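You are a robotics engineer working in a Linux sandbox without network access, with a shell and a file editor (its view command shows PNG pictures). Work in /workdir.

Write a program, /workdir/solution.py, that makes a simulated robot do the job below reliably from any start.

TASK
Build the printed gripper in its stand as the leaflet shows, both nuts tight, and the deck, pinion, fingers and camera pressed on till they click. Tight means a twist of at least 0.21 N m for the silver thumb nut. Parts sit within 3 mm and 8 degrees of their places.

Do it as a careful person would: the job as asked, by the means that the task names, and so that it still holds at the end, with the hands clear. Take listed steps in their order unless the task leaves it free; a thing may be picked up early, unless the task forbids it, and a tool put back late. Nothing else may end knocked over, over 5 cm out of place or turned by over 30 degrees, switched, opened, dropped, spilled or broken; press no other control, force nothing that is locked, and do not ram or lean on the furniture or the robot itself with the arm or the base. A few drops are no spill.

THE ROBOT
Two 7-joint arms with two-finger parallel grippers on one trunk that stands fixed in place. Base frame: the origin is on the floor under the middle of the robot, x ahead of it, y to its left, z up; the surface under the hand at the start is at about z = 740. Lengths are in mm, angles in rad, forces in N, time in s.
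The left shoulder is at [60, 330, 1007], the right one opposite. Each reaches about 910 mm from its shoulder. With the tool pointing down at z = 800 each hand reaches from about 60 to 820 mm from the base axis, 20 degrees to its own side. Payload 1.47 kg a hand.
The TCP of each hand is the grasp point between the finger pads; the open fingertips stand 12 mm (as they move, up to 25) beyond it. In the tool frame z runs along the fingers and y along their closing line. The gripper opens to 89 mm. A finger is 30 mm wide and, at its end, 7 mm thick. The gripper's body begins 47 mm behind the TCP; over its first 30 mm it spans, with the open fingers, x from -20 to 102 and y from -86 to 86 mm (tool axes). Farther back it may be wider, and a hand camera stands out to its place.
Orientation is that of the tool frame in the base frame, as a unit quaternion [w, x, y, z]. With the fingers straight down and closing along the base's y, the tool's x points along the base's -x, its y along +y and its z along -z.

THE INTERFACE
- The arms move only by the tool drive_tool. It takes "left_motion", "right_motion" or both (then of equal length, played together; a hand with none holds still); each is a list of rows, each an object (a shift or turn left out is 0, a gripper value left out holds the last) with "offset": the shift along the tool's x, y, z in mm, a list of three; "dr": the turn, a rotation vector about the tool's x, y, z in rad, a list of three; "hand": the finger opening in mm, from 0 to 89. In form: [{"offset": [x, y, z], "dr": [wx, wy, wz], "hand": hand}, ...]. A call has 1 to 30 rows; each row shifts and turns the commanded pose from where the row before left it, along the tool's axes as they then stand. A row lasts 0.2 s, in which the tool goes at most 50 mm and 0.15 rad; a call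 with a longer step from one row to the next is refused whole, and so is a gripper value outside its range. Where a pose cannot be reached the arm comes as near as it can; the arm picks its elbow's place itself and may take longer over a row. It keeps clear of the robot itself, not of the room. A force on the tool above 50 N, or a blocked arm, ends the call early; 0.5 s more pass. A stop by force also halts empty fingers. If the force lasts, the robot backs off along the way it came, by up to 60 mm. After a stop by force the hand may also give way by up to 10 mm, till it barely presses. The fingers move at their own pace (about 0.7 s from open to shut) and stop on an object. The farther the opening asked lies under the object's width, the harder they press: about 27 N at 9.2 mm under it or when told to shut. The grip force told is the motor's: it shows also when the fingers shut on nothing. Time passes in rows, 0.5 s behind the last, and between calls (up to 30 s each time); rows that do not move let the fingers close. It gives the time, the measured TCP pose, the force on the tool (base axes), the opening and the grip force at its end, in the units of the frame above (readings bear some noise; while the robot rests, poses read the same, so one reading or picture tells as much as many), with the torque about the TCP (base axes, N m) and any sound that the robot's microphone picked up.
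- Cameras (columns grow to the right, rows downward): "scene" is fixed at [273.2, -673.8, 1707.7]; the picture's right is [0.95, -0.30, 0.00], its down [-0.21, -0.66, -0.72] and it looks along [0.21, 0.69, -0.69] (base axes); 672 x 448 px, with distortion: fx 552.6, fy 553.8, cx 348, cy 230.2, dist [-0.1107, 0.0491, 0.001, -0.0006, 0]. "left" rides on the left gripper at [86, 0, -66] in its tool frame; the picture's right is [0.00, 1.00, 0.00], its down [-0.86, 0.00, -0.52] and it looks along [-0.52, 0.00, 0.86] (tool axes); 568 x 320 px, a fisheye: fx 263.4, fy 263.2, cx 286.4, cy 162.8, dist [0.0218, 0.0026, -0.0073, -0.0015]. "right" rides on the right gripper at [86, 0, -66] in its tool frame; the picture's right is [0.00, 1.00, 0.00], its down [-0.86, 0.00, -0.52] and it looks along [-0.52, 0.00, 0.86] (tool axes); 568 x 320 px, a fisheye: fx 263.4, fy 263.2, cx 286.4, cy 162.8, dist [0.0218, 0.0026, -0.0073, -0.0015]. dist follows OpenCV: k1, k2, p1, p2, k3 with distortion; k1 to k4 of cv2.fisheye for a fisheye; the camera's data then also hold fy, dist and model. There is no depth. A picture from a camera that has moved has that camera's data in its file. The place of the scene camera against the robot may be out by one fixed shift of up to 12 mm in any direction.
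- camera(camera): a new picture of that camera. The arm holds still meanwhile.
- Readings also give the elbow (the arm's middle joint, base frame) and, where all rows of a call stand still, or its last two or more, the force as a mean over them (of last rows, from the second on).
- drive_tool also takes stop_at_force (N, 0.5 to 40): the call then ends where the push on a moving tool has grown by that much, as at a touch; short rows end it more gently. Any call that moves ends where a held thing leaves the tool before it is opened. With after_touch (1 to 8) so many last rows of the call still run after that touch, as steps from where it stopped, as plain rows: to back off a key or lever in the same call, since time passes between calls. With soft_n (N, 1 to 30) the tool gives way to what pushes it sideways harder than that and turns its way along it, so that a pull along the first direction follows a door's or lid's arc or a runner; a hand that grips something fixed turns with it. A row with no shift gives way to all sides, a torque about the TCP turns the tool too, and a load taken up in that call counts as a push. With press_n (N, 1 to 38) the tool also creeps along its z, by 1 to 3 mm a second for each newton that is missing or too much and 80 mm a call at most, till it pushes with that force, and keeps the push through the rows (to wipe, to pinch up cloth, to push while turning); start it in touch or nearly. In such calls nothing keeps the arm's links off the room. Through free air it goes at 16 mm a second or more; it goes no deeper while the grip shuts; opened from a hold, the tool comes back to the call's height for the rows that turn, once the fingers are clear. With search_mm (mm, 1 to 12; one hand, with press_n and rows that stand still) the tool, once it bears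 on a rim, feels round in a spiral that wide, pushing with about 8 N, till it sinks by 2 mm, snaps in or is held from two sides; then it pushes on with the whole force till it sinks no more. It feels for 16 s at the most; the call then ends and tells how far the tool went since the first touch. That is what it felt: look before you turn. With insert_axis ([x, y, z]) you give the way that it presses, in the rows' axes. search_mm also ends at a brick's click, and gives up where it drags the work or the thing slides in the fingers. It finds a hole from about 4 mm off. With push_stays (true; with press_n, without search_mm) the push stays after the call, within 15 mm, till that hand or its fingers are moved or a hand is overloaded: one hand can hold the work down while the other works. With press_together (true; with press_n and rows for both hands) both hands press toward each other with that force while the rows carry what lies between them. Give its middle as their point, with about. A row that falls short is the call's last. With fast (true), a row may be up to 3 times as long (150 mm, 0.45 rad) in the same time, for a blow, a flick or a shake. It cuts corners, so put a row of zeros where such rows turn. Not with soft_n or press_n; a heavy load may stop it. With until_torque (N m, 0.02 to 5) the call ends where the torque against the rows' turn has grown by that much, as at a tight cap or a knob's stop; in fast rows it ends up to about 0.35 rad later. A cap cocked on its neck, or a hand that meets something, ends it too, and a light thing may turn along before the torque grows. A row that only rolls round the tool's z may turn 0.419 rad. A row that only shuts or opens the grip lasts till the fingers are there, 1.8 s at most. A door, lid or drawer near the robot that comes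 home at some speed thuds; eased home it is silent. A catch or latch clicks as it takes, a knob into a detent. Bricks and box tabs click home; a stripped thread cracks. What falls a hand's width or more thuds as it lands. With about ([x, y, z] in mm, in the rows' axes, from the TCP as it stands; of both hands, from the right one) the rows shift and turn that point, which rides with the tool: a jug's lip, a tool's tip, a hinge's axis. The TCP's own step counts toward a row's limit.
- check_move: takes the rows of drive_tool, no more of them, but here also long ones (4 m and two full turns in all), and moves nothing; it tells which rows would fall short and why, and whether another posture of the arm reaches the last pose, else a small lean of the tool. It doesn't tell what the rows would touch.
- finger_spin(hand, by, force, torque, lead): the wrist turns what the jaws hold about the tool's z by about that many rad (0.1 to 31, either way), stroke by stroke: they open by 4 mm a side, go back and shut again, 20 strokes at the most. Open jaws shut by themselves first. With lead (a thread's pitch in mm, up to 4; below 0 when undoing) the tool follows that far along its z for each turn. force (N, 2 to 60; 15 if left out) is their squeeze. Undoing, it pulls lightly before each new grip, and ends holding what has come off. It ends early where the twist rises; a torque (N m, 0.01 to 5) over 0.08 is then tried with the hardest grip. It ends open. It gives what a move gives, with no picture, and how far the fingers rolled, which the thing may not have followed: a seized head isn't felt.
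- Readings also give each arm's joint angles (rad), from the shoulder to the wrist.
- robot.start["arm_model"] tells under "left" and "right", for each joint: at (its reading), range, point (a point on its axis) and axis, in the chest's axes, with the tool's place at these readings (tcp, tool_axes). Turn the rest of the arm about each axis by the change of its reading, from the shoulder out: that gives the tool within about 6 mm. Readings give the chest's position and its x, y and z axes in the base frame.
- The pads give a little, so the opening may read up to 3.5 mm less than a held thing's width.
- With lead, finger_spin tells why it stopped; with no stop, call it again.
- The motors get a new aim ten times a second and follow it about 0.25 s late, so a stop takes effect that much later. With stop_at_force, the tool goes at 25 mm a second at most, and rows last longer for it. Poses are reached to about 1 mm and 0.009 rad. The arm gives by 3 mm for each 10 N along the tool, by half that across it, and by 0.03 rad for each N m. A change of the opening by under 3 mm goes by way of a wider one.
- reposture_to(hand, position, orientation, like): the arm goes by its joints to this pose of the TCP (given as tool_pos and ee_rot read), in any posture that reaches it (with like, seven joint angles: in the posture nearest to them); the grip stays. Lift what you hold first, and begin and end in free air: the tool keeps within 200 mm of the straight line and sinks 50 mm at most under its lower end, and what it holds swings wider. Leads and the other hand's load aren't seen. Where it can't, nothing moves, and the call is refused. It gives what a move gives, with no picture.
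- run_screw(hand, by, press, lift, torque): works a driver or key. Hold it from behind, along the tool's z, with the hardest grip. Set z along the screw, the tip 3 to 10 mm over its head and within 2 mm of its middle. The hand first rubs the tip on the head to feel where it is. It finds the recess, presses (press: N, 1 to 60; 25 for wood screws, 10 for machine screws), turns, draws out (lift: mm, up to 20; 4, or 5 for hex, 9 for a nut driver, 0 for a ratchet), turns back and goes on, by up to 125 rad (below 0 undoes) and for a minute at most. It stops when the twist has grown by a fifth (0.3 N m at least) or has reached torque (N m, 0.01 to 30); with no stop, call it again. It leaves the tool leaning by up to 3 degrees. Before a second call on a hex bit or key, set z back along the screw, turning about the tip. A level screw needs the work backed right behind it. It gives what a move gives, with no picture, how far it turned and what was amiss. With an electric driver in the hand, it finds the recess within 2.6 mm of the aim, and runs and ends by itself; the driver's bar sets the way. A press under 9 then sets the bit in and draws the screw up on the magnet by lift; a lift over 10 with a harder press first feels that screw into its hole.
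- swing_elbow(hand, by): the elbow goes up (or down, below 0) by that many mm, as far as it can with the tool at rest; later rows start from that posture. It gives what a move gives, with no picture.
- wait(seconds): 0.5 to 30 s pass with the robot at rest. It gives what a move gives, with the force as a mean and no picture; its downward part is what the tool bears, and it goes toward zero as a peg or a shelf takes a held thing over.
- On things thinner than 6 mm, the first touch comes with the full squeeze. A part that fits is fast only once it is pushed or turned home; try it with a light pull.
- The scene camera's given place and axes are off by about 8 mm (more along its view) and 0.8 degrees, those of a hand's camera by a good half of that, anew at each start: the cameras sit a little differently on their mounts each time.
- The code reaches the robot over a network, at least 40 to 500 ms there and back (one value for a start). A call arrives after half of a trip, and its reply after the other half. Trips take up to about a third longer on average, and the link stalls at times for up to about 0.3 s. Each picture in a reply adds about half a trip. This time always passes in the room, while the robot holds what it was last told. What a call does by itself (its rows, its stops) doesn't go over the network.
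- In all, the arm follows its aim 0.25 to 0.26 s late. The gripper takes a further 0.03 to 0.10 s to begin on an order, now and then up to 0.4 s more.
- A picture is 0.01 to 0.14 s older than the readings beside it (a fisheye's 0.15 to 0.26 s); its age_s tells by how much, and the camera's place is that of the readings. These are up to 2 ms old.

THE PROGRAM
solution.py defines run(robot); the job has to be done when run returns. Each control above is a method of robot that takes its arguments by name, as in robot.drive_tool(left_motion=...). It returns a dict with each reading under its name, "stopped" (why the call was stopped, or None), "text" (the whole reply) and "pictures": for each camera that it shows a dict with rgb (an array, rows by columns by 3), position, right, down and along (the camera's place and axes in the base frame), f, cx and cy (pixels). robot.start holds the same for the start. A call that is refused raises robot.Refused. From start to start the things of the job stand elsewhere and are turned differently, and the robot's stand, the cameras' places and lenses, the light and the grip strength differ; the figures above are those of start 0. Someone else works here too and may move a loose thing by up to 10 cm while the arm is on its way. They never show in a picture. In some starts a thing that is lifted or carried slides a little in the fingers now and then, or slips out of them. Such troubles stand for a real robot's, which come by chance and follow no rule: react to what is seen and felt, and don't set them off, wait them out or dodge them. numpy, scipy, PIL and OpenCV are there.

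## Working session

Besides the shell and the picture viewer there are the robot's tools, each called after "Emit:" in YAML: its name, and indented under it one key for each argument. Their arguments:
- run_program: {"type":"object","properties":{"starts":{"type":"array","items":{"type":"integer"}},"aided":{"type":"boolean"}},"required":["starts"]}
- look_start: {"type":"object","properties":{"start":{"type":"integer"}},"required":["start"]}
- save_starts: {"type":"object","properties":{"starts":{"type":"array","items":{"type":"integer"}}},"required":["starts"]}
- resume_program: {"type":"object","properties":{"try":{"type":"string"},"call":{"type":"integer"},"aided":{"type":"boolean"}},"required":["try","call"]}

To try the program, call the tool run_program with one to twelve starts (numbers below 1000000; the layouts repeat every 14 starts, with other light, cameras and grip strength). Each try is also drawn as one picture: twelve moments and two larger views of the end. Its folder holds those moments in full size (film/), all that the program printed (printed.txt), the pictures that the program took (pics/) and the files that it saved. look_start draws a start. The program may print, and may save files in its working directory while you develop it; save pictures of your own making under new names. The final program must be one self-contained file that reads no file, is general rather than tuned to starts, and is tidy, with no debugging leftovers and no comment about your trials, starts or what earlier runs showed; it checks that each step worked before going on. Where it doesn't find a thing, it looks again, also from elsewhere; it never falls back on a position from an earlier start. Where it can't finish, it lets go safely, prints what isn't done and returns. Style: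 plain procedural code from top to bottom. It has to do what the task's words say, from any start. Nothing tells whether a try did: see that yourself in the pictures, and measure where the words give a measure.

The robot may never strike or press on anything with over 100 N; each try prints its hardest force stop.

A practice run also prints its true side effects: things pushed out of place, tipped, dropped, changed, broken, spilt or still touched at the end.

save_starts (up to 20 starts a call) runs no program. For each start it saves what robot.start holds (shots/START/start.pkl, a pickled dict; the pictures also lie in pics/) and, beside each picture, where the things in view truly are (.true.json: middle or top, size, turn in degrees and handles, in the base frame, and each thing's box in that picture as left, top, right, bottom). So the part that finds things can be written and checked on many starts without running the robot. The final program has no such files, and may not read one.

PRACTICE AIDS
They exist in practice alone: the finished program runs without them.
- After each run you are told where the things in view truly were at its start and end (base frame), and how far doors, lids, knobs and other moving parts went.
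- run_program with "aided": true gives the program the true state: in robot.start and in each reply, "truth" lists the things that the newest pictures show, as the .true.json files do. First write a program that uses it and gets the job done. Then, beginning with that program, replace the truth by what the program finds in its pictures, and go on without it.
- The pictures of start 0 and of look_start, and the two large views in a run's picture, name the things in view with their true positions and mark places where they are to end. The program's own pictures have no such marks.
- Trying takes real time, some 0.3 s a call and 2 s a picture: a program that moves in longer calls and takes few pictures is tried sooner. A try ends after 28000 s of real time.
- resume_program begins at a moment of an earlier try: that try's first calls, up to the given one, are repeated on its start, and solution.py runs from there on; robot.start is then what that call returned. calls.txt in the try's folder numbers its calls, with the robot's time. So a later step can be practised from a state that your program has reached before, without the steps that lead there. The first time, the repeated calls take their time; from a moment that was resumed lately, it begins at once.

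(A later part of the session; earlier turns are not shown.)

Emit:
run_program:
  starts: [0,3,7,8,9,10,11,12,13]
  aided: true

```text
start 0: the program ran to its end; ended at 2496 s after 1298 calls; force stops 0; side effects: gr finger0 is still touched; picture: runs/021_start0/film.png
truly, at the start (base frame, mm): motor case middle [453.0, 391.0, 764.0], turned 92.0 degrees; stepper motor middle [681.0, 48.0, 770.0], turned -40.0 degrees; deck cover middle [756.0, 124.0, 756.0], turned -88.0 degrees; camera mast middle [767.0, -107.0, 773.0], turned -78.0 degrees; driver board middle [509.0, -21.0, 746.0], turned -180.0 degrees; toothed rack middle [559.0, 35.0, 759.0], turned 11.0 degrees; rubber tip middle [431.0, 187.0, 752.0], turned 28.0 degrees; toothed rack middle [485.0, 84.0, 759.0], turned 2.0 degrees; rubber tip middle [502.0, 270.0, 752.0], turned -103.0 degrees; slide deck middle [708.0, 379.0, 755.0], turned -84.0 degrees; pinion middle [429.0, 294.0, 751.0], turned 73.0 degrees; wrist camera middle [424.0, 98.0, 753.0], turned -171.0 degrees; gripper finger middle [569.0, 297.0, 769.0], turned -104.0 degrees; silver thumb nut middle [567.0, -14.0, 751.0], turned 158.0 degrees; gripper finger middle [408.0, -95.0, 769.0], turned -45.0 degrees; silver thumb nut middle [683.0, 112.0, 751.0], turned -18.0 degrees
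truly, at the end (base frame, mm): stepper motor middle [567.0, -29.0, 775.0], turned 63.0 degrees; deck cover middle [567.0, -28.0, 803.0], turned 64.0 degrees; camera mast middle [767.0, -107.0, 773.0], turned -78.0 degrees; driver board middle [601.0, -56.0, 746.0], turned 163.0 degrees; toothed rack middle [556.0, -14.0, 807.0], turned 64.0 degrees; rubber tip middle [431.0, 187.0, 752.0], turned 28.0 degrees; toothed rack middle [577.0, -45.0, 807.0], turned -117.0 degrees; rubber tip middle [502.0, 270.0, 752.0], turned -103.0 degrees; slide deck middle [569.0, -30.0, 797.0], turned 64.0 degrees; pinion middle [567.0, -29.0, 799.0], turned -59.0 degrees; wrist camera middle [399.0, 107.0, 753.0], turned 144.0 degrees; gripper finger middle [616.0, 112.0, 867.0], turned -89.0 degrees; silver thumb nut middle [599.0, 38.0, 817.0], turned 11.0 degrees; gripper finger middle [408.0, -95.0, 769.0], turned -45.0 degrees; silver thumb nut middle [491.0, 19.0, 751.0], turned -35.0 degrees; cover rest middle [760.0, 124.0, 747.0], turned -88.0 degrees
motor: the motor is not as it was
motor: dropped on purpose
back rack: dropped on purpose
left nut: the left hand was stopped: stopped in row 7 (left hand): the force on the tool changed by as much as was asked; the commanded pose now lies on the row's line, as far along as the tool got
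left nut: something lies where the nut was to be set down
left nut: something lies where the nut was to be set down
left nut: something lies where the nut was to be set down
left nut: the nut did not go in
left nut: the nut did not go in
left nut: the nut did not go in
FAILED the left nut could not be put in
right finger: the finger did not go in
right finger: the finger did not go in
right finger: the finger did not go in
right finger: the finger did not go in
 if DEV['troubles'] > DEV.get('max', 99): DEV['max'] = 99; raise RuntimeError('enough')
                                                              ^^^^^^^^^^^^^^^^^^^^^^^^^^^^
RuntimeError: enough

start 3: the program ran to its end; ended at 1764 s after 994 calls; force stops 0; side effects: none; picture: runs/021_start3/film.png
truly, at the start (base frame, mm): motor case middle [478.0, -11.0, 764.0], turned -84.0 degrees; stepper motor middle [599.0, -37.0, 770.0], turned -49.0 degrees; deck cover middle [782.0, 93.0, 756.0], turned -90.0 degrees; camera mast middle [761.0, -113.0, 773.0], turned -112.0 degrees; driver board middle [677.0, -9.0, 746.0], turned 172.0 degrees; toothed rack middle [503.0, 385.0, 759.0], turned -58.0 degrees; rubber tip middle [526.0, 82.0, 752.0], turned 95.0 degrees; toothed rack middle [396.0, 202.0, 759.0], turned 173.0 degrees; rubber tip middle [698.0, 89.0, 752.0], turned 5.0 degrees; slide deck middle [733.0, 333.0, 755.0], turned -112.0 degrees; pinion middle [438.0, 339.0, 751.0], turned 173.0 degrees; wrist camera middle [763.0, -239.0, 753.0], turned -26.0 degrees; gripper finger middle [626.0, -117.0, 769.0], turned -153.0 degrees; silver thumb nut middle [468.0, 179.0, 751.0], turned -130.0 degrees; gripper finger middle [492.0, 286.0, 769.0], turned 176.0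 degrees; silver thumb nut middle [664.0, -183.0, 751.0], turned -66.0 degrees
truly, at the end (base frame, mm): motor case middle [605.0, 140.0, 772.0], turned -90.0 degrees; stepper motor middle [605.0, 140.0, 783.0], turned 0.0 degrees; deck cover middle [606.0, 140.0, 811.0], turned 90.0 degrees; camera mast middle [761.0, -113.0, 773.0], turned -112.0 degrees; driver board middle [677.0, -9.0, 746.0], turned 172.0 degrees; toothed rack middle [589.0, 149.0, 815.0], turned 90.0 degrees; rubber tip middle [526.0, 82.0, 752.0], turned 95.0 degrees; toothed rack middle [622.0, 130.0, 815.0], turned -91.0 degrees; rubber tip middle [698.0, 89.0, 752.0], turned 5.0 degrees; slide deck middle [603.0, 140.0, 805.0], turned -90.0 degrees; pinion middle [605.0, 140.0, 807.0], turned -30.0 degrees; wrist camera middle [763.0, -239.0, 753.0], turned -26.0 degrees; gripper finger middle [626.0, -117.0, 769.0], turned -153.0 degrees; silver thumb nut middle [472.0, 20.0, 754.0], turned 0.0 degrees; gripper finger middle [492.0, 286.0, 769.0], turned 176.0 degrees; silver thumb nut middle [664.0, -183.0, 751.0], turned -66.0 degrees
case: the cover slipped out of the fingers
deck: the deck slipped out of the fingers
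pinion: dropped on purpose
front rack: the rack slipped out of the fingers
right nut: dropped on purpose
right nut: the nut is not as it was
right nut: the nut is not as it was
right nut: the nut is not as it was
right nut: the nut is not as it was
right nut: the nut is not as it was
right nut: the nut is not as it was
FAILED the right nut could not be put in
left nut: the nut is not as it was
left nut: the nut is not as it was
left nut: the nut is not as it was
 if DEV['troubles'] > DEV.get('max', 99): DEV['max'] = 99; raise RuntimeError('enough')
                                                              ^^^^^^^^^^^^^^^^^^^^^^^^^^^^
RuntimeError: enough

start 7: the program ran to its end; ended at 2249 s after 1033 calls; force stops 0; side effects: none; picture: runs/021_start7/film.png
truly, at the start (base frame, mm): motor case middle [598.0, 30.0, 764.0], turned -136.0 degrees; stepper motor middle [513.0, 297.0, 770.0], turned -52.0 degrees; deck cover middle [784.0, 88.0, 756.0], turned -87.0 degrees; camera mast middle [759.0, -163.0, 773.0], turned -70.0 degrees; driver board middle [520.0, -178.0, 746.0], turned -119.0 degrees; toothed rack middle [389.0, 303.0, 759.0], turned -155.0 degrees; rubber tip middle [666.0, 65.0, 752.0], turned 142.0 degrees; toothed rack middle [402.0, 106.0, 759.0], turned 174.0 degrees; rubber tip middle [466.0, -77.0, 752.0], turned -12.0 degrees; slide deck middle [660.0, 319.0, 755.0], turned 178.0 degrees; pinion middle [542.0, 200.0, 751.0], turned 127.0 degrees; wrist camera middle [612.0, -65.0, 753.0], turned 21.0 degrees; gripper finger middle [484.0, 103.0, 769.0], turned -30.0 degrees; silver thumb nut middle [655.0, -143.0, 751.0], turned -21.0 degrees; gripper finger middle [693.0, 139.0, 769.0], turned -108.0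 degrees; silver thumb nut middle [507.0, -20.0, 751.0], turned 130.0 degrees
truly, at the end (base frame, mm): motor case middle [605.0, 140.0, 772.0], turned -90.0 degrees; stepper motor middle [605.0, 140.0, 783.0], turned 0.0 degrees; deck cover middle [606.0, 140.0, 811.0], turned 90.0 degrees; camera mast middle [567.0, 140.0, 823.0], turned -90.0 degrees; driver board middle [643.0, 139.0, 813.0], turned -90.0 degrees; rubber tip middle [603.0, 121.0, 868.0], turned -90.0 degrees; rubber tip middle [608.0, 159.0, 868.0], turned 91.0 degrees; slide deck middle [603.0, 140.0, 805.0], turned -90.0 degrees; pinion middle [605.0, 140.0, 807.0], turned 149.0 degrees; wrist camera middle [567.0, 140.0, 856.0], turned 21.0 degrees; gripper finger middle [597.0, 167.0, 847.0], turned 91.0 degrees; silver thumb nut middle [605.0, 214.0, 825.0], turned -48.0 degrees; gripper finger middle [613.0, 112.0, 847.0], turned -90.0 degrees; silver thumb nut middle [605.0, 66.0, 825.0], turned 15.0 degrees; brown mailer left front ear middle [486.0, -484.0, 741.0], turned to -0.0 degrees (shut 90.0, open 0.0); address label middle [576.0, -285.0, 815.0], turned -90.0 degrees
truly, parts that move: brown mailer left front ear turns from 90 (shut) to 0 (open) degrees: -0 at the start, -0 to -0 on the way, -0 at the end
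case: dropped on purpose
front rack: dropped on purpose
right finger: dropped on purpose
right finger: the left hand was stopped: stopped in row 7 (left hand): the force on the tool changed by as much as was asked; the commanded pose now lies on the row's line, as far along as the tool got
right finger: the finger is not as it was
left tip: dropped on purpose
undone []

start 8: the program ran to its end; ended at 1229 s after 643 calls; force stops 0; side effects: none; picture: runs/021_start8/film.png
truly, at the start (base frame, mm): motor case middle [525.0, 357.0, 764.0], turned -149.0 degrees; stepper motor middle [530.0, 289.0, 770.0], turned -9.0 degrees; deck cover middle [784.0, 215.0, 756.0], turned -91.0 degrees; camera mast middle [712.0, -78.0, 773.0], turned -115.0 degrees; driver board middle [734.0, 71.0, 746.0], turned 40.0 degrees; toothed rack middle [455.0, 448.0, 759.0], turned 12.0 degrees; rubber tip middle [701.0, 240.0, 752.0], turned 61.0 degrees; toothed rack middle [601.0, 383.0, 759.0], turned -122.0 degrees; rubber tip middle [339.0, 109.0, 752.0], turned 118.0 degrees; slide deck middle [753.0, 411.0, 755.0], turned -102.0 degrees; pinion middle [658.0, 549.0, 751.0], turned -118.0 degrees; wrist camera middle [706.0, 170.0, 753.0], turned -90.0 degrees; gripper finger middle [424.0, 214.0, 769.0], turned 176.0 degrees; silver thumb nut middle [531.0, -66.0, 751.0], turned -85.0 degrees; gripper finger middle [612.0, 85.0, 769.0], turned 75.0 degrees; silver thumb nut middle [615.0, 135.0, 751.0], turned 0.0 degrees
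truly, at the end (base frame, mm): motor case middle [605.0, 241.0, 772.0], turned -90.0 degrees; stepper motor middle [605.0, 241.0, 783.0], turned -91.0 degrees; deck cover middle [599.0, 239.0, 835.0], turned -89.0 degrees; camera mast middle [712.0, -78.0, 773.0], turned -115.0 degrees; driver board middle [469.0, 100.0, 746.0], turned 30.0 degrees; toothed rack middle [589.0, 251.0, 815.0], turned 91.0 degrees; rubber tip middle [701.0, 240.0, 752.0], turned 61.0 degrees; toothed rack middle [622.0, 232.0, 815.0], turned -90.0 degrees; rubber tip middle [339.0, 109.0, 752.0], turned 118.0 degrees; slide deck middle [603.0, 241.0, 805.0], turned -90.0 degrees; pinion middle [605.0, 241.0, 807.0], turned 60.0 degrees; wrist camera middle [706.0, 170.0, 753.0], turned -90.0 degrees; gripper finger middle [424.0, 214.0, 769.0], turned 176.0 degrees; silver thumb nut middle [531.0, -66.0, 751.0], turned -85.0 degrees; gripper finger middle [612.0, 85.0, 769.0], turned 75.0 degrees; silver thumb nut middle [490.0, 20.0, 751.0], turned 3.0 degrees
pinion: dropped on purpose
cover: dropped on purpose
cover: no cover was seen
cover: no cover was seen
cover: no cover was seen
cover: no cover was seen
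cover: no cover was seen
cover: no cover was seen
FAILED the cover could not be put in
undone ['cover', 'right nut', 'left nut', 'right finger', 'left finger', 'right tip', 'left tip', 'board', 'mast', 'camera']

start 9: the program ran to its end; ended at 2555 s after 1230 calls; force stops 0; side effects: none; picture: runs/021_start9/film.png
truly, at the start (base frame, mm): motor case middle [562.0, 345.0, 764.0], turned 14.0 degrees; stepper motor middle [396.0, 30.0, 770.0], turned 8.0 degrees; deck cover middle [766.0, 209.0, 756.0], turned -94.0 degrees; camera mast middle [756.0, -121.0, 773.0], turned -76.0 degrees; driver board middle [653.0, 256.0, 746.0], turned 123.0 degrees; toothed rack middle [501.0, 378.0, 759.0], turned -81.0 degrees; rubber tip middle [507.0, 245.0, 752.0], turned 6.0 degrees; toothed rack middle [432.0, 270.0, 759.0], turned 142.0 degrees; rubber tip middle [505.0, 78.0, 752.0], turned 93.0 degrees; slide deck middle [726.0, 434.0, 755.0], turned 18.0 degrees; pinion middle [428.0, 197.0, 751.0], turned -146.0 degrees; wrist camera middle [688.0, 156.0, 753.0], turned 61.0 degrees; gripper finger middle [781.0, -221.0, 769.0], turned 14.0 degrees; silver thumb nut middle [439.0, 105.0, 751.0], turned -126.0 degrees; gripper finger middle [324.0, 67.0, 769.0], turned -144.0 degrees; silver thumb nut middle [518.0, 167.0, 751.0], turned 57.0 degrees
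truly, at the end (base frame, mm): motor case middle [605.0, 140.0, 772.0], turned -89.0 degrees; stepper motor middle [605.0, 139.0, 783.0], turned -89.0 degrees; deck cover middle [605.0, 140.0, 811.0], turned -89.0 degrees; camera mast middle [567.0, 139.0, 823.0], turned 0.0 degrees; driver board middle [641.0, 140.0, 813.0], turned -90.0 degrees; rubber tip middle [602.0, 120.0, 868.0], turned 92.0 degrees; rubber tip middle [607.0, 158.0, 868.0], turned 92.0 degrees; slide deck middle [602.0, 140.0, 805.0], turned -90.0 degrees; pinion middle [605.0, 139.0, 807.0], turned 123.0 degrees; wrist camera middle [567.0, 139.0, 856.0], turned 156.0 degrees; gripper finger middle [597.0, 166.0, 847.0], turned 92.0 degrees; silver thumb nut middle [604.0, 214.0, 825.0], turned -6.0 degrees; gripper finger middle [613.0, 112.0, 847.0], turned -88.0 degrees; silver thumb nut middle [606.0, 66.0, 825.0], turned -179.0 degrees; brown mailer left front ear middle [486.0, -484.0, 741.0], turned to -0.0 degrees (shut 90.0, open 0.0); address label middle [576.0, -285.0, 815.0], turned -90.0 degrees
truly, parts that move: brown mailer left front ear turns from 90 (shut) to 0 (open) degrees: -0 at the start, -0 to -0 on the way, -0 at the end
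deck: dropped on purpose
deck: the deck slipped out of the fingers
left finger: the finger slipped out of the fingers
right tip: dropped on purpose
mast: the mast slipped out of the fingers
camera: dropped on purpose
undone []

start 10: the program ran to its end; ended at 708 s after 341 calls; force stops 0; side effects: none; picture: runs/021_start10/film.png
truly, at the start (base frame, mm): motor case middle [541.0, 462.0, 764.0], turned -28.0 degrees; stepper motor middle [653.0, 350.0, 770.0], turned 150.0 degrees; deck cover middle [750.0, 199.0, 756.0], turned -74.0 degrees; camera mast middle [690.0, -62.0, 773.0], turned -85.0 degrees; driver board middle [624.0, -60.0, 746.0], turned -74.0 degrees; toothed rack middle [385.0, 202.0, 759.0], turned -32.0 degrees; rubber tip middle [625.0, 17.0, 752.0], turned -145.0 degrees; toothed rack middle [506.0, 224.0, 759.0], turned 173.0 degrees; rubber tip middle [390.0, 125.0, 752.0], turned 83.0 degrees; slide deck middle [748.0, 430.0, 755.0], turned -89.0 degrees; pinion middle [554.0, 537.0, 751.0], turned 78.0 degrees; wrist camera middle [549.0, 147.0, 753.0], turned -33.0 degrees; gripper finger middle [773.0, 59.0, 769.0], turned -170.0 degrees; silver thumb nut middle [562.0, 24.0, 751.0], turned -87.0 degrees; gripper finger middle [441.0, -26.0, 769.0], turned 131.0 degrees; silver thumb nut middle [803.0, -42.0, 751.0], turned -24.0 degrees
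truly, at the end (base frame, mm): motor case middle [605.0, 240.0, 772.0], turned -89.0 degrees; stepper motor middle [604.0, 240.0, 785.0], turned -87.0 degrees; deck cover middle [750.0, 199.0, 756.0], turned -74.0 degrees; camera mast middle [690.0, -62.0, 773.0], turned -85.0 degrees; driver board middle [624.0, -60.0, 746.0], turned -74.0 degrees; toothed rack middle [385.0, 202.0, 759.0], turned -32.0 degrees; rubber tip middle [625.0, 17.0, 752.0], turned -145.0 degrees; toothed rack middle [506.0, 224.0, 759.0], turned 173.0 degrees; rubber tip middle [390.0, 125.0, 752.0], turned 83.0 degrees; slide deck middle [748.0, 430.0, 755.0], turned -89.0 degrees; pinion middle [554.0, 537.0, 751.0], turned 78.0 degrees; wrist camera middle [549.0, 147.0, 753.0], turned -33.0 degrees; gripper finger middle [773.0, 59.0, 769.0], turned -170.0 degrees; silver thumb nut middle [562.0, 24.0, 751.0], turned -87.0 degrees; gripper finger middle [441.0, -26.0, 769.0], turned 131.0 degrees; silver thumb nut middle [803.0, -42.0, 751.0], turned -24.0 degrees
truly, parts that move: brown mailer front wall turns from 90 (shut) to 0 (open) degrees: 0 at the start, 0 to 0 on the way, 0 at the end
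motor: dropped on purpose
motor: no camera gets a close look
motor: no camera gets a close look
motor: no camera gets a close look
motor: no camera gets a close look
motor: no motor was seen
motor: no camera gets a close look
FAILED the motor could not be put in
undone ['motor', 'deck', 'pinion', 'back rack', 'front rack', 'cover', 'right nut', 'left nut', 'right finger', 'left finger', 'right tip', 'left tip', 'board', 'mast', 'camera']

start 11: the program ran to its end; ended at 1456 s after 561 calls; force stops 0; side effects: none; picture: runs/021_start11/film.png
truly, at the start (base frame, mm): motor case middle [546.0, 181.0, 764.0], turned 97.0 degrees; stepper motor middle [638.0, 250.0, 770.0], turned 158.0 degrees; deck cover middle [799.0, 101.0, 756.0], turned -106.0 degrees; camera mast middle [835.0, -140.0, 773.0], turned -106.0 degrees; driver board middle [435.0, 10.0, 746.0], turned 133.0 degrees; toothed rack middle [389.0, 416.0, 759.0], turned 178.0 degrees; rubber tip middle [555.0, 110.0, 752.0], turned 176.0 degrees; toothed rack middle [652.0, 30.0, 759.0], turned 24.0 degrees; rubber tip middle [601.0, -26.0, 752.0], turned 21.0 degrees; slide deck middle [780.0, 296.0, 755.0], turned 83.0 degrees; pinion middle [682.0, 381.0, 751.0], turned -91.0 degrees; wrist camera middle [570.0, -160.0, 753.0], turned -110.0 degrees; gripper finger middle [749.0, -132.0, 769.0], turned 59.0 degrees; silver thumb nut middle [717.0, 21.0, 751.0], turned 162.0 degrees; gripper finger middle [542.0, 18.0, 769.0], turned 68.0 degrees; silver thumb nut middle [647.0, -131.0, 751.0], turned 113.0 degrees
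truly, at the end (base frame, mm): motor case middle [655.0, 140.0, 772.0], turned -90.0 degrees; deck cover middle [655.0, 139.0, 811.0], turned 90.0 degrees; camera mast middle [617.0, 140.0, 823.0], turned -88.0 degrees; driver board middle [693.0, 140.0, 813.0], turned -90.0 degrees; toothed rack middle [639.0, 150.0, 815.0], turned 90.0 degrees; rubber tip middle [653.0, 121.0, 868.0], turned -89.0 degrees; rubber tip middle [657.0, 160.0, 868.0], turned -91.0 degrees; slide deck middle [652.0, 140.0, 805.0], turned -90.0 degrees; pinion middle [655.0, 140.0, 807.0], turned -2.0 degrees; wrist camera middle [617.0, 140.0, 856.0], turned -110.0 degrees; gripper finger middle [647.0, 168.0, 847.0], turned 90.0 degrees; silver thumb nut middle [655.0, 66.0, 825.0], turned 45.0 degrees; gripper finger middle [663.0, 113.0, 847.0], turned -89.0 degrees; silver thumb nut middle [655.0, 214.0, 825.0], turned 87.0 degrees; brown mailer left front ear middle [536.0, -484.0, 741.0], turned to -0.0 degrees (shut 90.0, open 0.0); address label middle [626.0, -285.0, 815.0], turned -90.0 degrees
truly, parts that move: brown mailer left front ear turns from 90 (shut) to 0 (open) degrees: -0 at the start, -0 to -0 on the way, -0 at the end
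undone []

start 12: the program ran to its end; ended at 1496 s after 677 calls; force stops 0; side effects: none; picture: runs/021_start12/film.png
truly, at the start (base frame, mm): motor case middle [502.0, 310.0, 764.0], turned 65.0 degrees; stepper motor middle [375.0, 402.0, 770.0], turned 77.0 degrees; deck cover middle [720.0, 97.0, 756.0], turned -84.0 degrees; camera mast middle [719.0, -101.0, 773.0], turned -103.0 degrees; driver board middle [538.0, -116.0, 746.0], turned 119.0 degrees; toothed rack middle [563.0, 398.0, 759.0], turned -134.0 degrees; rubber tip middle [473.0, 81.0, 752.0], turned -22.0 degrees; toothed rack middle [459.0, 190.0, 759.0], turned -11.0 degrees; rubber tip middle [408.0, 55.0, 752.0], turned 65.0 degrees; slide deck middle [755.0, 377.0, 755.0], turned -84.0 degrees; pinion middle [779.0, 242.0, 751.0], turned -106.0 degrees; wrist camera middle [534.0, 31.0, 753.0], turned 36.0 degrees; gripper finger middle [732.0, -205.0, 769.0], turned 179.0 degrees; silver thumb nut middle [538.0, 230.0, 751.0], turned -10.0 degrees; gripper finger middle [474.0, -203.0, 769.0], turned 67.0 degrees; silver thumb nut middle [651.0, 239.0, 751.0], turned -152.0 degrees
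truly, at the end (base frame, mm): motor case middle [605.0, 140.0, 772.0], turned -90.0 degrees; deck cover middle [605.0, 140.0, 811.0], turned 90.0 degrees; camera mast middle [567.0, 139.0, 823.0], turned -91.0 degrees; driver board middle [643.0, 139.0, 813.0], turned -90.0 degrees; rubber tip middle [602.0, 121.0, 868.0], turned -90.0 degrees; rubber tip middle [608.0, 158.0, 868.0], turned 91.0 degrees; slide deck middle [603.0, 140.0, 805.0], turned -90.0 degrees; pinion middle [605.0, 139.0, 807.0], turned -30.0 degrees; wrist camera middle [567.0, 139.0, 856.0], turned 153.0 degrees; gripper finger middle [597.0, 166.0, 847.0], turned 91.0 degrees; silver thumb nut middle [605.0, 66.0, 825.0], turned 25.0 degrees; gripper finger middle [613.0, 113.0, 847.0], turned -90.0 degrees; silver thumb nut middle [605.0, 214.0, 825.0], turned -19.0 degrees; brown mailer left front ear middle [486.0, -484.0, 741.0], turned to -0.0 degrees (shut 90.0, open 0.0); address label middle [576.0, -285.0, 815.0], turned -90.0 degrees; brown mailer left inner wall middle [575.0, -406.0, 741.0], turned to 0.0 degrees (shut 90.0, open 0.0)
truly, parts that move: brown mailer left front ear turns from 90 (shut) to 0 (open) degrees: -0 at the start, -0 to -0 on the way, -0 at the end; brown mailer left inner wall turns from 90 (shut) to 0 (open) degrees: 0 at the start, 0 to 0 on the way, 0 at the end
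case: the case slipped out of the fingers
deck: the deck slipped out of the fingers
board: the right hand has no clear way
undone []

start 13: the program ran to its end; ended at 1111 s after 509 calls; force stops 0; side effects: none; picture: runs/021_start13/film.png
truly, at the start (base frame, mm): motor case middle [599.0, 379.0, 764.0], turned 57.0 degrees; stepper motor middle [547.0, 156.0, 770.0], turned -28.0 degrees; deck cover middle [824.0, 70.0, 756.0], turned -80.0 degrees; camera mast middle [711.0, 33.0, 773.0], turned -119.0 degrees; driver board middle [737.0, -73.0, 746.0], turned -127.0 degrees; toothed rack middle [670.0, 454.0, 759.0], turned -162.0 degrees; rubber tip middle [483.0, 204.0, 752.0], turned -49.0 degrees; toothed rack middle [613.0, 469.0, 759.0], turned 104.0 degrees; rubber tip middle [617.0, 300.0, 752.0], turned -137.0 degrees; slide deck middle [814.0, 404.0, 755.0], turned -100.0 degrees; pinion middle [521.0, 306.0, 751.0], turned 85.0 degrees; wrist camera middle [798.0, -147.0, 753.0], turned -76.0 degrees; gripper finger middle [432.0, 316.0, 769.0], turned 104.0 degrees; silver thumb nut middle [636.0, 29.0, 751.0], turned -20.0 degrees; gripper finger middle [605.0, 86.0, 769.0], turned 27.0 degrees; silver thumb nut middle [556.0, 217.0, 751.0], turned -94.0 degrees
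truly, at the end (base frame, mm): motor case middle [655.0, 190.0, 772.0], turned -91.0 degrees; deck cover middle [655.0, 190.0, 811.0], turned 89.0 degrees; camera mast middle [617.0, 190.0, 823.0], turned -3.0 degrees; driver board middle [691.0, 190.0, 813.0], turned -91.0 degrees; rubber tip middle [658.0, 209.0, 868.0], turned 89.0 degrees; rubber tip middle [652.0, 171.0, 868.0], turned 89.0 degrees; slide deck middle [653.0, 190.0, 805.0], turned -91.0 degrees; pinion middle [655.0, 190.0, 807.0], turned -2.0 degrees; wrist camera middle [617.0, 190.0, 856.0], turned -78.0 degrees; gripper finger middle [648.0, 217.0, 847.0], turned 89.0 degrees; silver thumb nut middle [654.0, 116.0, 825.0], turned -141.0 degrees; gripper finger middle [663.0, 163.0, 847.0], turned -91.0 degrees; silver thumb nut middle [656.0, 264.0, 825.0], turned -92.0 degrees; brown mailer left front ear middle [536.0, -434.0, 741.0], turned to -0.0 degrees (shut 90.0, open 0.0); brown mailer front wall middle [535.0, -550.0, 741.0], turned to 0.0 degrees (shut 90.0, open 0.0); address label middle [626.0, -235.0, 815.0], turned -90.0 degrees
truly, parts that move: brown mailer left front ear turns from 90 (shut) to 0 (open) degrees: -0 at the start, -0 to -0 on the way, -0 at the end; brown mailer front wall turns from 90 (shut) to 0 (open) degrees: 0 at the start, 0 to 0 on the way, 0 at the end
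undone []
```

```bash
cd /workdir; ls; ls runs | tail -15; wc -l src/*
```

```text
__pycache__
dev
pics
runs
shots
solution.py
src
start0
tmp
020_start2
020_start4
020_start5
020_start6
020_start8
020_start9
021_start0
021_start10
021_start11
021_start12
021_start13
021_start3
021_start7
021_start8
021_start9
   81 src/10_head.py
  144 src/20_shapes.py
  123 src/25_arms.py
  139 src/30_vision.py
  246 src/35_find.py
  150 src/40_travel.py
  173 src/45_survey.py
  401 src/50_handling.py
  341 src/60_build.py
 1798 total
```

```bash
cd /workdir; cat src/10_head.py src/20_shapes.py src/25_arms.py
```

```text
"""Builds the printed gripper in its stand, step by step as the leaflet shows.

Every part is found by fitting its shape to the edges in the hand cameras' pictures.
The left hand puts the parts in from straight above. A part that it cannot take like
that is first set down in front of the stand, by either hand.

Poses are 4 x 4 matrices. Lengths are in mm, angles in degrees, joint angles in rad.
"""
import contextlib
import functools
import itertools

import cv2
import numpy as np
from scipy import ndimage, optimize, spatial
from scipy.spatial.transform import Rotation

HANDS = ("left", "right")
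W = {}  # the robot, its last readings and all that is known of the table


class Trouble(Exception):
    """A step did not work."""


class Refusal(Trouble):
    """The robot would not make a move."""


# ---------------------------------------------------------------- poses

def shift(x=0.0, y=0.0, z=0.0):
    T = np.eye(4)
    T[:3, 3] = x, y, z
    return T


def turn(x=0.0, y=0.0, z=0.0):
    T = np.eye(4)
    T[:3, :3] = cv2.Rodrigues(np.radians([x, y, z]))[0]
    return T


def nudge(v):
    return shift(*v[:3]) @ turn(*v[3:6])


def raised(T, by):
    return shift(z=by) @ T


def inv(T):
    return np.linalg.inv(T)


def apply(T, points):
    return np.asarray(points, float) @ T[:3, :3].T + T[:3, 3]


def rotvec(T):
    return np.degrees(Rotation.from_matrix(T[:3, :3]).as_rotvec())


def wrap(angle, period=360.0):
    return (angle + period / 2) % period - period / 2


def heading(T):
    return np.degrees(np.arctan2(T[1, 0], T[0, 0]))


def lean(T):
    return np.degrees(np.arccos(np.clip(T[2, 2], -1, 1)))


def apart(A, B):
    return np.hypot(*(A[:2, 3] - B[:2, 3]))


DOWN, HALF_TURN = turn(y=180), turn(z=180)


# ---------------------------------------------------------------- shapes

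def rect(x0, x1, y0, y1):
    return np.array([[x0, y0], [x1, y0], [x1, y1], [x0, y1]], float)


def circle(r, x=0.0, n=20):
    a = np.arange(n) * 2 * np.pi / n
    return np.c_[x + r * np.cos(a), r * np.sin(a)]


def rounded(hx, hy, r, n=3):
    corners = []
    for k, (sx, sy) in enumerate([(1, 1), (-1, 1), (-1, -1), (1, -1)]):
        a = (k + np.arange(n + 1) / n) * np.pi / 2
        corners.append(np.c_[sx * (hx - r) + r * np.cos(a), sy * (hy - r) + r * np.sin(a)])
    return np.vstack(corners)


def level(outline, z):
    return np.c_[np.asarray(outline, float), np.full(len(outline), float(z))]


def prism(outline, z0, z1, top=None):
    return np.stack([level(outline, z0), level(outline if top is None else top, z1)])


def box(x0, x1, y0, y1, z0, z1, taper=0.0):
    return prism(rect(x0, x1, y0, y1), z0, z1, rect(x0 + taper, x1 - taper, y0 + taper, y1 - taper))


def faces(solid):
    """The normals and offsets of a convex solid's faces: sides, bottom, top."""
    low, high = solid
    normals = np.cross(np.roll(low, -1, 0) - low, high - low)
    normals = np.vstack([normals / np.linalg.norm(normals, axis=1, keepdims=True), [0, 0, -1], [0, 0, 1]])
    return normals, np.sum(normals * np.vstack([low, low[:1], high[:1]]), axis=1)


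def within(hulls, points, margin=0.0):
    return np.any([np.all(points @ n.T <= d + margin, axis=-1) for n, d in hulls], axis=0)


def shape(solids, marks=(), step=1.5):
    """Convex solids and outlines drawn on them, with points along their edges and over their skin."""
    hulls = [faces(s) for s in solids]
    facing = [(0, np.sign(m[0, 1]), 0) if np.ptp(m[:, 2]) else (0, 0, 1 if m[0, 2] else -1) for m in marks]
    lines = [(a, b, n, n) for m, n in zip(marks, facing) for a, b in zip(m, np.roll(m, -1, 0))]
    skin = []
    for (low, high), (n, _) in zip(solids, hulls):
        for i in range(len(low)):
            lines += [(low[i - 1], low[i], n[:-2][i - 1], n[-2]), (high[i - 1], high[i], n[:-2][i - 1], n[-1]),
                      (low[i], high[i], n[i], n[:-2][i - 1])]
        lo, hi = low.min(0), np.maximum(low.max(0), high.max(0))
        grid = np.stack(np.meshgrid(*[np.linspace(a + 0.6, b - 0.6, 2 + int((b - a) / (2.5 * step)))
                                      for a, b in zip(lo, hi)]), -1).reshape(-1, 3)
        skin.append(grid[within([faces((low, high))], grid) & ~within([faces((low, high))], grid, -2.5)])
    lines = np.array(lines, float)
    length = np.linalg.norm(lines[:, 1] - lines[:, 0], axis=1)
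    counts = np.maximum(1, np.round(length / step)).astype(int)
    start, end, n1, n2 = np.repeat(lines, counts, 0).transpose(1, 0, 2)
    points = start + np.concatenate([(np.arange(k) + 0.5) / k for k in counts])[:, None] * (end - start)
    along = (end - start) / np.repeat(length, counts)[:, None]
    a = (np.arange(24)[:, None] + 0.5) * np.pi / 12
    ring = n1[:, None] * np.cos(a) + np.cross(along, n1)[:, None] * np.sin(a)
    filled = within(hulls, points[:, None] + 0.2 * ring).mean(1)
    drawn = np.all(n1 == n2, axis=1)
    smooth = (np.sum(n1 * n2, axis=1) > 0.85) & ~drawn
    keep = drawn | (filled < 0.47) | (smooth & (filled < 0.55))
    corners = np.vstack([s.reshape(-1, 3) for s in solids])
    return dict(solids=solids, hulls=hulls, corners=corners, skin=np.vstack(skin), points=points[keep],
                along=along[keep], n1=n1[keep], n2=n2[keep], smooth=smooth[keep], drawn=drawn[keep],
                middle=(corners.min(0) + corners.max(0)) / 2, size=np.ptp(corners, axis=0))


def part_shapes():
    """Each part as it sits in the gripper, its origin under its middle. x is to the right, y to the back."""
    pocket = [[-28.8, -22.8], [18.9, -22.8], [28.8, -12.9], [28.8, 22.8], [-28.8, 22.8]]
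    key = [[18.9, -22.8], [28.8, -22.8], [28.8, -12.9]]
    keyed_wall = [[18.4, -22], [18.6, -22], [28, -12.6], [28, 22], [18.4, 22]]
    channel = np.array([[-46.5, -23.3], [28.3, -23.3], [28.3, -9.8], [15.9, -9.8], [15.9, 9.8], [46.5, 9.8]])
    motor = rounded(17.35, 17.35, 3.8, 1)
    slot = rect(13.3, 46.9, 14.1, 23.3)
    tooth = level([[9.1, -1.85], [13.9, -0.35], [13.9, 0.35], [9.1, 1.85]], 0)
    rack_tooth = np.array([[-2.35, -1.8], [-0.55, -6.3], [0.55, -6.3], [2.35, -1.8]])
    return dict(
        stand=shape([box(-49.7, 49.7, -41.7, 41.7, 0, 8), box(49.7, 71.8, -11.7, 11.7, 0, 4.5),
                     box(-71.8, -49.7, -11.7, 11.7, 0, 4.5), box(-36, 36, -30, -22.8, 8, 16), box(-36, 36, 22.8, 30, 8, 16),
                     box(-36, -28.8, -22.8, 22.8, 8, 16), box(28.8, 36, -22.8, 22.8, 8, 16), prism(key, 8, 16)],
                    [level(pocket, 8), level(rect(-36, 36, -30, 30), 8)], 2.5),
        case=shape([box(-18.4, 18.4, -22, 22, 0, 5), box(-18.4, 18.4, -22, -18.1, 5, 10),
                    box(-18.4, 18.4, 18.1, 22, 5, 10), box(-28, -18.4, -22, 22, 0, 42), prism(keyed_wall, 0, 42),
                    box(20.2, 26.2, -3, 3, 42, 46.3), box(20.2, 26.2, -3, 3, 46.3, 47.4, 1),
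                    box(-26.2, -20.2, -7, 7, 42, 46.3), box(-26.2, -20.2, -7, 7, 46.3, 47.4, 1)], step=2),
        motor=shape([prism(motor, 0, 33.7), prism(circle(11), 33.7, 36), prism(circle(2.45, n=12), 36, 59.7)],
                    [level(motor, 9.3), level(motor, 25.8)], 2),
        deck=shape([prism(rounded(84, 27, 6.4), 0, 18.8), box(-11, 11, -48, -27, 0, 15.5),
                    box(-23, 23, 27, 42.5, 0, 15.5), prism(circle(2.9, 74, 12), 18.8, 30),
                    prism(circle(2.9, -74, 12), 18.8, 30)],
                   [level(np.vstack([channel, -channel]), 18.8), level(rect(-6.3, 6.3, -44.4, -31.8), 15.5),
                    level(rect(-18.3, 18.3, 35.5, 37.5), 15.5)], 2.5),
        pinion=shape([prism(circle(9.6), 0, 9.6), prism(circle(8.1), 9.6, 21)]
                     + [prism(apply(turn(z=30 * k), tooth)[:, :2], 0, 9.6) for k in range(12)],
                     [level(circle(2.75, n=12), z) for z in (0, 21)]),
        rack=shape([box(-27, 27, -1.8, 6.5, 0, 10.3), box(15.3, 27, -1.7, 6.5, 10.3, 36.3),
                    box(15.3, 27, -1.7, 6.5, 36.3, 38, 1.3)]
                   + [prism(rack_tooth + [-24.6 + 2 * np.pi * k, 0], 0, 10.3) for k in range(8)]),
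        cover=shape([prism(rounded(84, 27, 6.6), 0, 5)],
                    [level(m, 5) for m in (slot, -slot, circle(8.65), circle(3.3, 74, 12), circle(3.3, -74, 12))], 2),
        nut=shape([prism(circle(7.5), 0, 12.7), prism(circle(13.6), 12.7, 22.8)],
                  [level(circle(3.5, n=12), z) for z in (0, 22.8)]),
        finger=shape([box(-13, 13, -17.5, 17.5, 0, 18.8), box(-13, -3.2, -17.5, -1.7, 18.8, 56.5),
                      box(-13, -3.2, -17.5, -1.7, 56.5, 58, 1.5)], [level(rect(-3.4, 9.1, 4.9, 13.9), 0)]),
        tip=shape([box(-8.4, 8.4, -11.35, 11.35, 0, 23.2), box(-8.4, 8.4, -11.35, 11.35, 23.2, 25, 1.5)],
                  [level(rect(-5.4, 5.4, -8.4, 8.4), 0)]),
        board=shape([box(-17.9, 17.9, -0.8, 0.8, 0, 40), box(-11, 11, -6.4, 6.4, 22, 37.8)],
                    [level(rect(-15.9, 15.9, 1.1, 8.2), y)[:, [0, 2, 1]] for y in (-0.8, 0.8)]),
        mast=shape([box(-6, 6, -6, 6, 0, 50), prism(circle(3.85, n=16), 50, 57.8),
                    prism(circle(3.85, n=16), 57.8, 59, circle(2.8, n=16))]),
        camera=shape([prism(circle(13), 0, 18.3), prism(circle(13), 18.3, 20, circle(12)), prism(circle(6.8), 20, 25.6)],
                     [level(circle(4.2, n=12), 0)]),
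        block=shape([box(-52.5, 52.5, -18, 18, 0, 12)], step=2.5),
        rest=shape([box(-60, 60, -30, 30, 0, 4), box(-60, -50, -30, 30, 4, 14), box(50, 60, -30, 30, 4, 14)], step=2.5))


SHAPES = part_shapes()


def fingertip(opening):
    """How far the fingertips stand beyond the TCP."""
    return -25.0 + 50.0 * np.sqrt(1 - ((opening - 22.0) / 100.0) ** 2)


def hand_solids(opening):
    """The fingers and the gripper's body in the tool frame."""
    y, z = opening / 2, fingertip(opening)
    solids = [box(-29, 29, -52, 52, -75, -44), box(-38, 38, -52, 52, -185, -75), box(-57, -30, -25, 25, -119, -79),
              box(72, 109, -14, 14, -98, -61), box(30, 75, -6, 6, -122, -80)]
    for x, y0, y1, z0, z1 in ((16, 0, 6.7, -39, 0), (9, 6.7, 12.5, -39, -9), (15, 0, 15, -70, -39),
                              (8, 15, 30, -72, -48), (8, 30, 50, -85, -57)):
        solids += [box(-x, x, y + y0, y + y1, z + z0, z + z1), box(-x, x, -y - y1, -y - y0, z + z0, z + z1)]
    return solids


# ---------------------------------------------------------------- the arms

def command(name, **arguments):
    """Calls one of the robot's controls, keeps its readings and notices a part that has left the fingers."""
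    try:
        W["read"] = getattr(W["robot"], name)(**arguments)
    except W["robot"].Refused as refusal:
        raise Refusal(f"{name} was refused: {refusal}")
    W["heard"] += str(W["read"].get("heard") or "")
    for thing in filter(None, map(held_by, HANDS)):
        if opening_of(thing["hand"]) < thing["width"] - 5:
            forget(thing)
            W["fallen"].add(thing["kind"])
            W["aim"].clear()
            raise Trouble(f"the {thing['kind']} slipped out of the fingers")
    return W["read"]


def held_by(hand):
    return next((t for t in W["things"] if t["hand"] == hand), None)


def forget(thing):
    W["things"] = [t for t in W["things"] if t is not thing]


def tool_pose(hand):
    """The tool's pose as its camera has it: the arm's own readings are out by a millimetre or two."""
    T = shift(*W["read"][hand + "_tool_pos"] + W["bias"][hand])
    T[:3, :3] = Rotation.from_quat(np.roll(W["read"][hand + "_ee_rot"], -1)).as_matrix()
    return T


def opening_of(hand):
    return W["read"][hand + "_grip_width"]


def joints_of(hand):
    return np.array(W["read"][hand + "_joint angles"], float)


def shoulder(hand):
    return np.add(W["arms"][hand]["point"][0], W["chest"])


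def forward(hand, q):
    """The tool's pose at these joint angles, and a point and the direction of each joint's axis."""
    model, R, t = W["arms"][hand], np.eye(3), W["chest"]
    points, axes = np.array(model["point"], float), np.array(model["axis"], float)
    for i in range(7):
        step = cv2.Rodrigues(axes[i] * (q[i] - model["at"][i]))[0]
        points[i], axes[i], t = R @ points[i] + t, R @ axes[i], R @ (points[i] - step @ points[i]) + t
        R = R @ step
    T = shift(*R @ model["tcp"] + t)
    T[:3, :3] = R @ np.transpose(model["tool_axes"])
    return T, points, axes


def posture(hand, T):
    """Joint angles that reach T with the elbow up and some room to spare, or None."""
    side = -1 if hand == "left" else 1
    out = T[:3, 3] - 250 * T[:3, 2] - shoulder(hand)
    if np.linalg.norm(out) > 735:
        return None
    bearing = np.degrees(np.arctan2(out[1], out[0]))
    upright = T @ DOWN
    twist = np.degrees(np.arctan2(upright[1, 0] - upright[0, 1], upright[0, 0] + upright[1, 1]))
    q = np.array([side * np.radians(bearing), 0.4, 0, 1.6, 0, 1.1, -side * np.radians(wrap(twist - 180 - bearing))])
    low, high = np.transpose(W["arms"][hand]["range"]) + [[0.1], [-0.1]]
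    low[3], low[2], high[2] = 0.6, 0, 0
    for _ in range(40):
        now, points, axes = forward(hand, q)
        error = np.r_[T[:3, 3] - now[:3, 3], 300 * cv2.Rodrigues(T[:3, :3] @ now[:3, :3].T)[0][:, 0]]
        if np.linalg.norm(error) < 1:
            return q
        J = np.r_[np.cross(axes, now[:3, 3] - points).T, 300 * axes.T] * (high > low)
        step = J.T @ np.linalg.solve(J @ J.T + 100 * np.eye(6), error)
        q = np.clip(q + step * min(1, 0.4 / np.abs(step).max()), low, high)
        if not low[6] < q[6] < high[6] and np.linalg.norm(error[:3]) < 20:  # the elbow makes up for the wrist's stop
            low[2], high[2], low[6], high[6] = -0.5, 0.5, q[6], q[6]
    return None


def aim_of(hand):
    """The pose that the arm was last told to hold, from which its next row starts."""
    return shift(*W["bias"][hand]) @ W["aim"][hand] if hand in W["aim"] else tool_pose(hand)


def move(hand, T, step=20.0, rest=0, **options):
    """Moves the tool straight to T, step mm in a row, and rests for some rows. Returns why it was stopped, or None."""
    start = aim_of(hand)
    way, spin = T[:3, 3] - start[:3, 3], np.radians(rotvec(inv(start) @ T))
    n = int(max(np.linalg.norm(way) / step, np.linalg.norm(spin) / 0.08)) + 1
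    rows = [dict(offset=(way / n @ start[:3, :3] @ cv2.Rodrigues(spin * i / n)[0]).tolist(), dr=(spin / n).tolist())
            for i in range(n)] + [dict(offset=[0, 0, 0])] * rest
    for first in range(0, len(rows), 30):
        stopped = command("drive_tool", **{hand + "_motion": rows[first:first + 30]}, **options)["stopped"]
        if stopped:
            share = (tool_pose(hand) - start)[:3, 3] @ way / max(way @ way, 1e-6)
            T = shift(*way * share) @ start @ turn(*np.degrees(spin) * np.clip(share, 0, 1))
            break
    W["aim"][hand] = shift(*-W["bias"][hand]) @ T
    return stopped


def reposture(hand, T, joints):
    """Takes the arm to T by its joints. Returns why it was stopped, or None."""
    aim = shift(*-W["bias"][hand]) @ T
    quaternion = np.roll(Rotation.from_matrix(aim[:3, :3]).as_quat(), 1)
    stopped = command("reposture_to", hand=hand, position=aim[:3, 3].tolist(), orientation=quaternion.tolist(),
                      like=joints.tolist())["stopped"]
    W["aim"][hand] = shift(*-W["bias"][hand]) @ tool_pose(hand) if stopped else aim
    return stopped


def relax(hand):
    """Lets the arm rest where it is, without pushing."""
    reposture(hand, tool_pose(hand), joints_of(hand))


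def set_grip(hand, opening):
    command("drive_tool", **{hand + "_motion": [dict(hand=float(np.clip(opening, 0, 89)))]})
```

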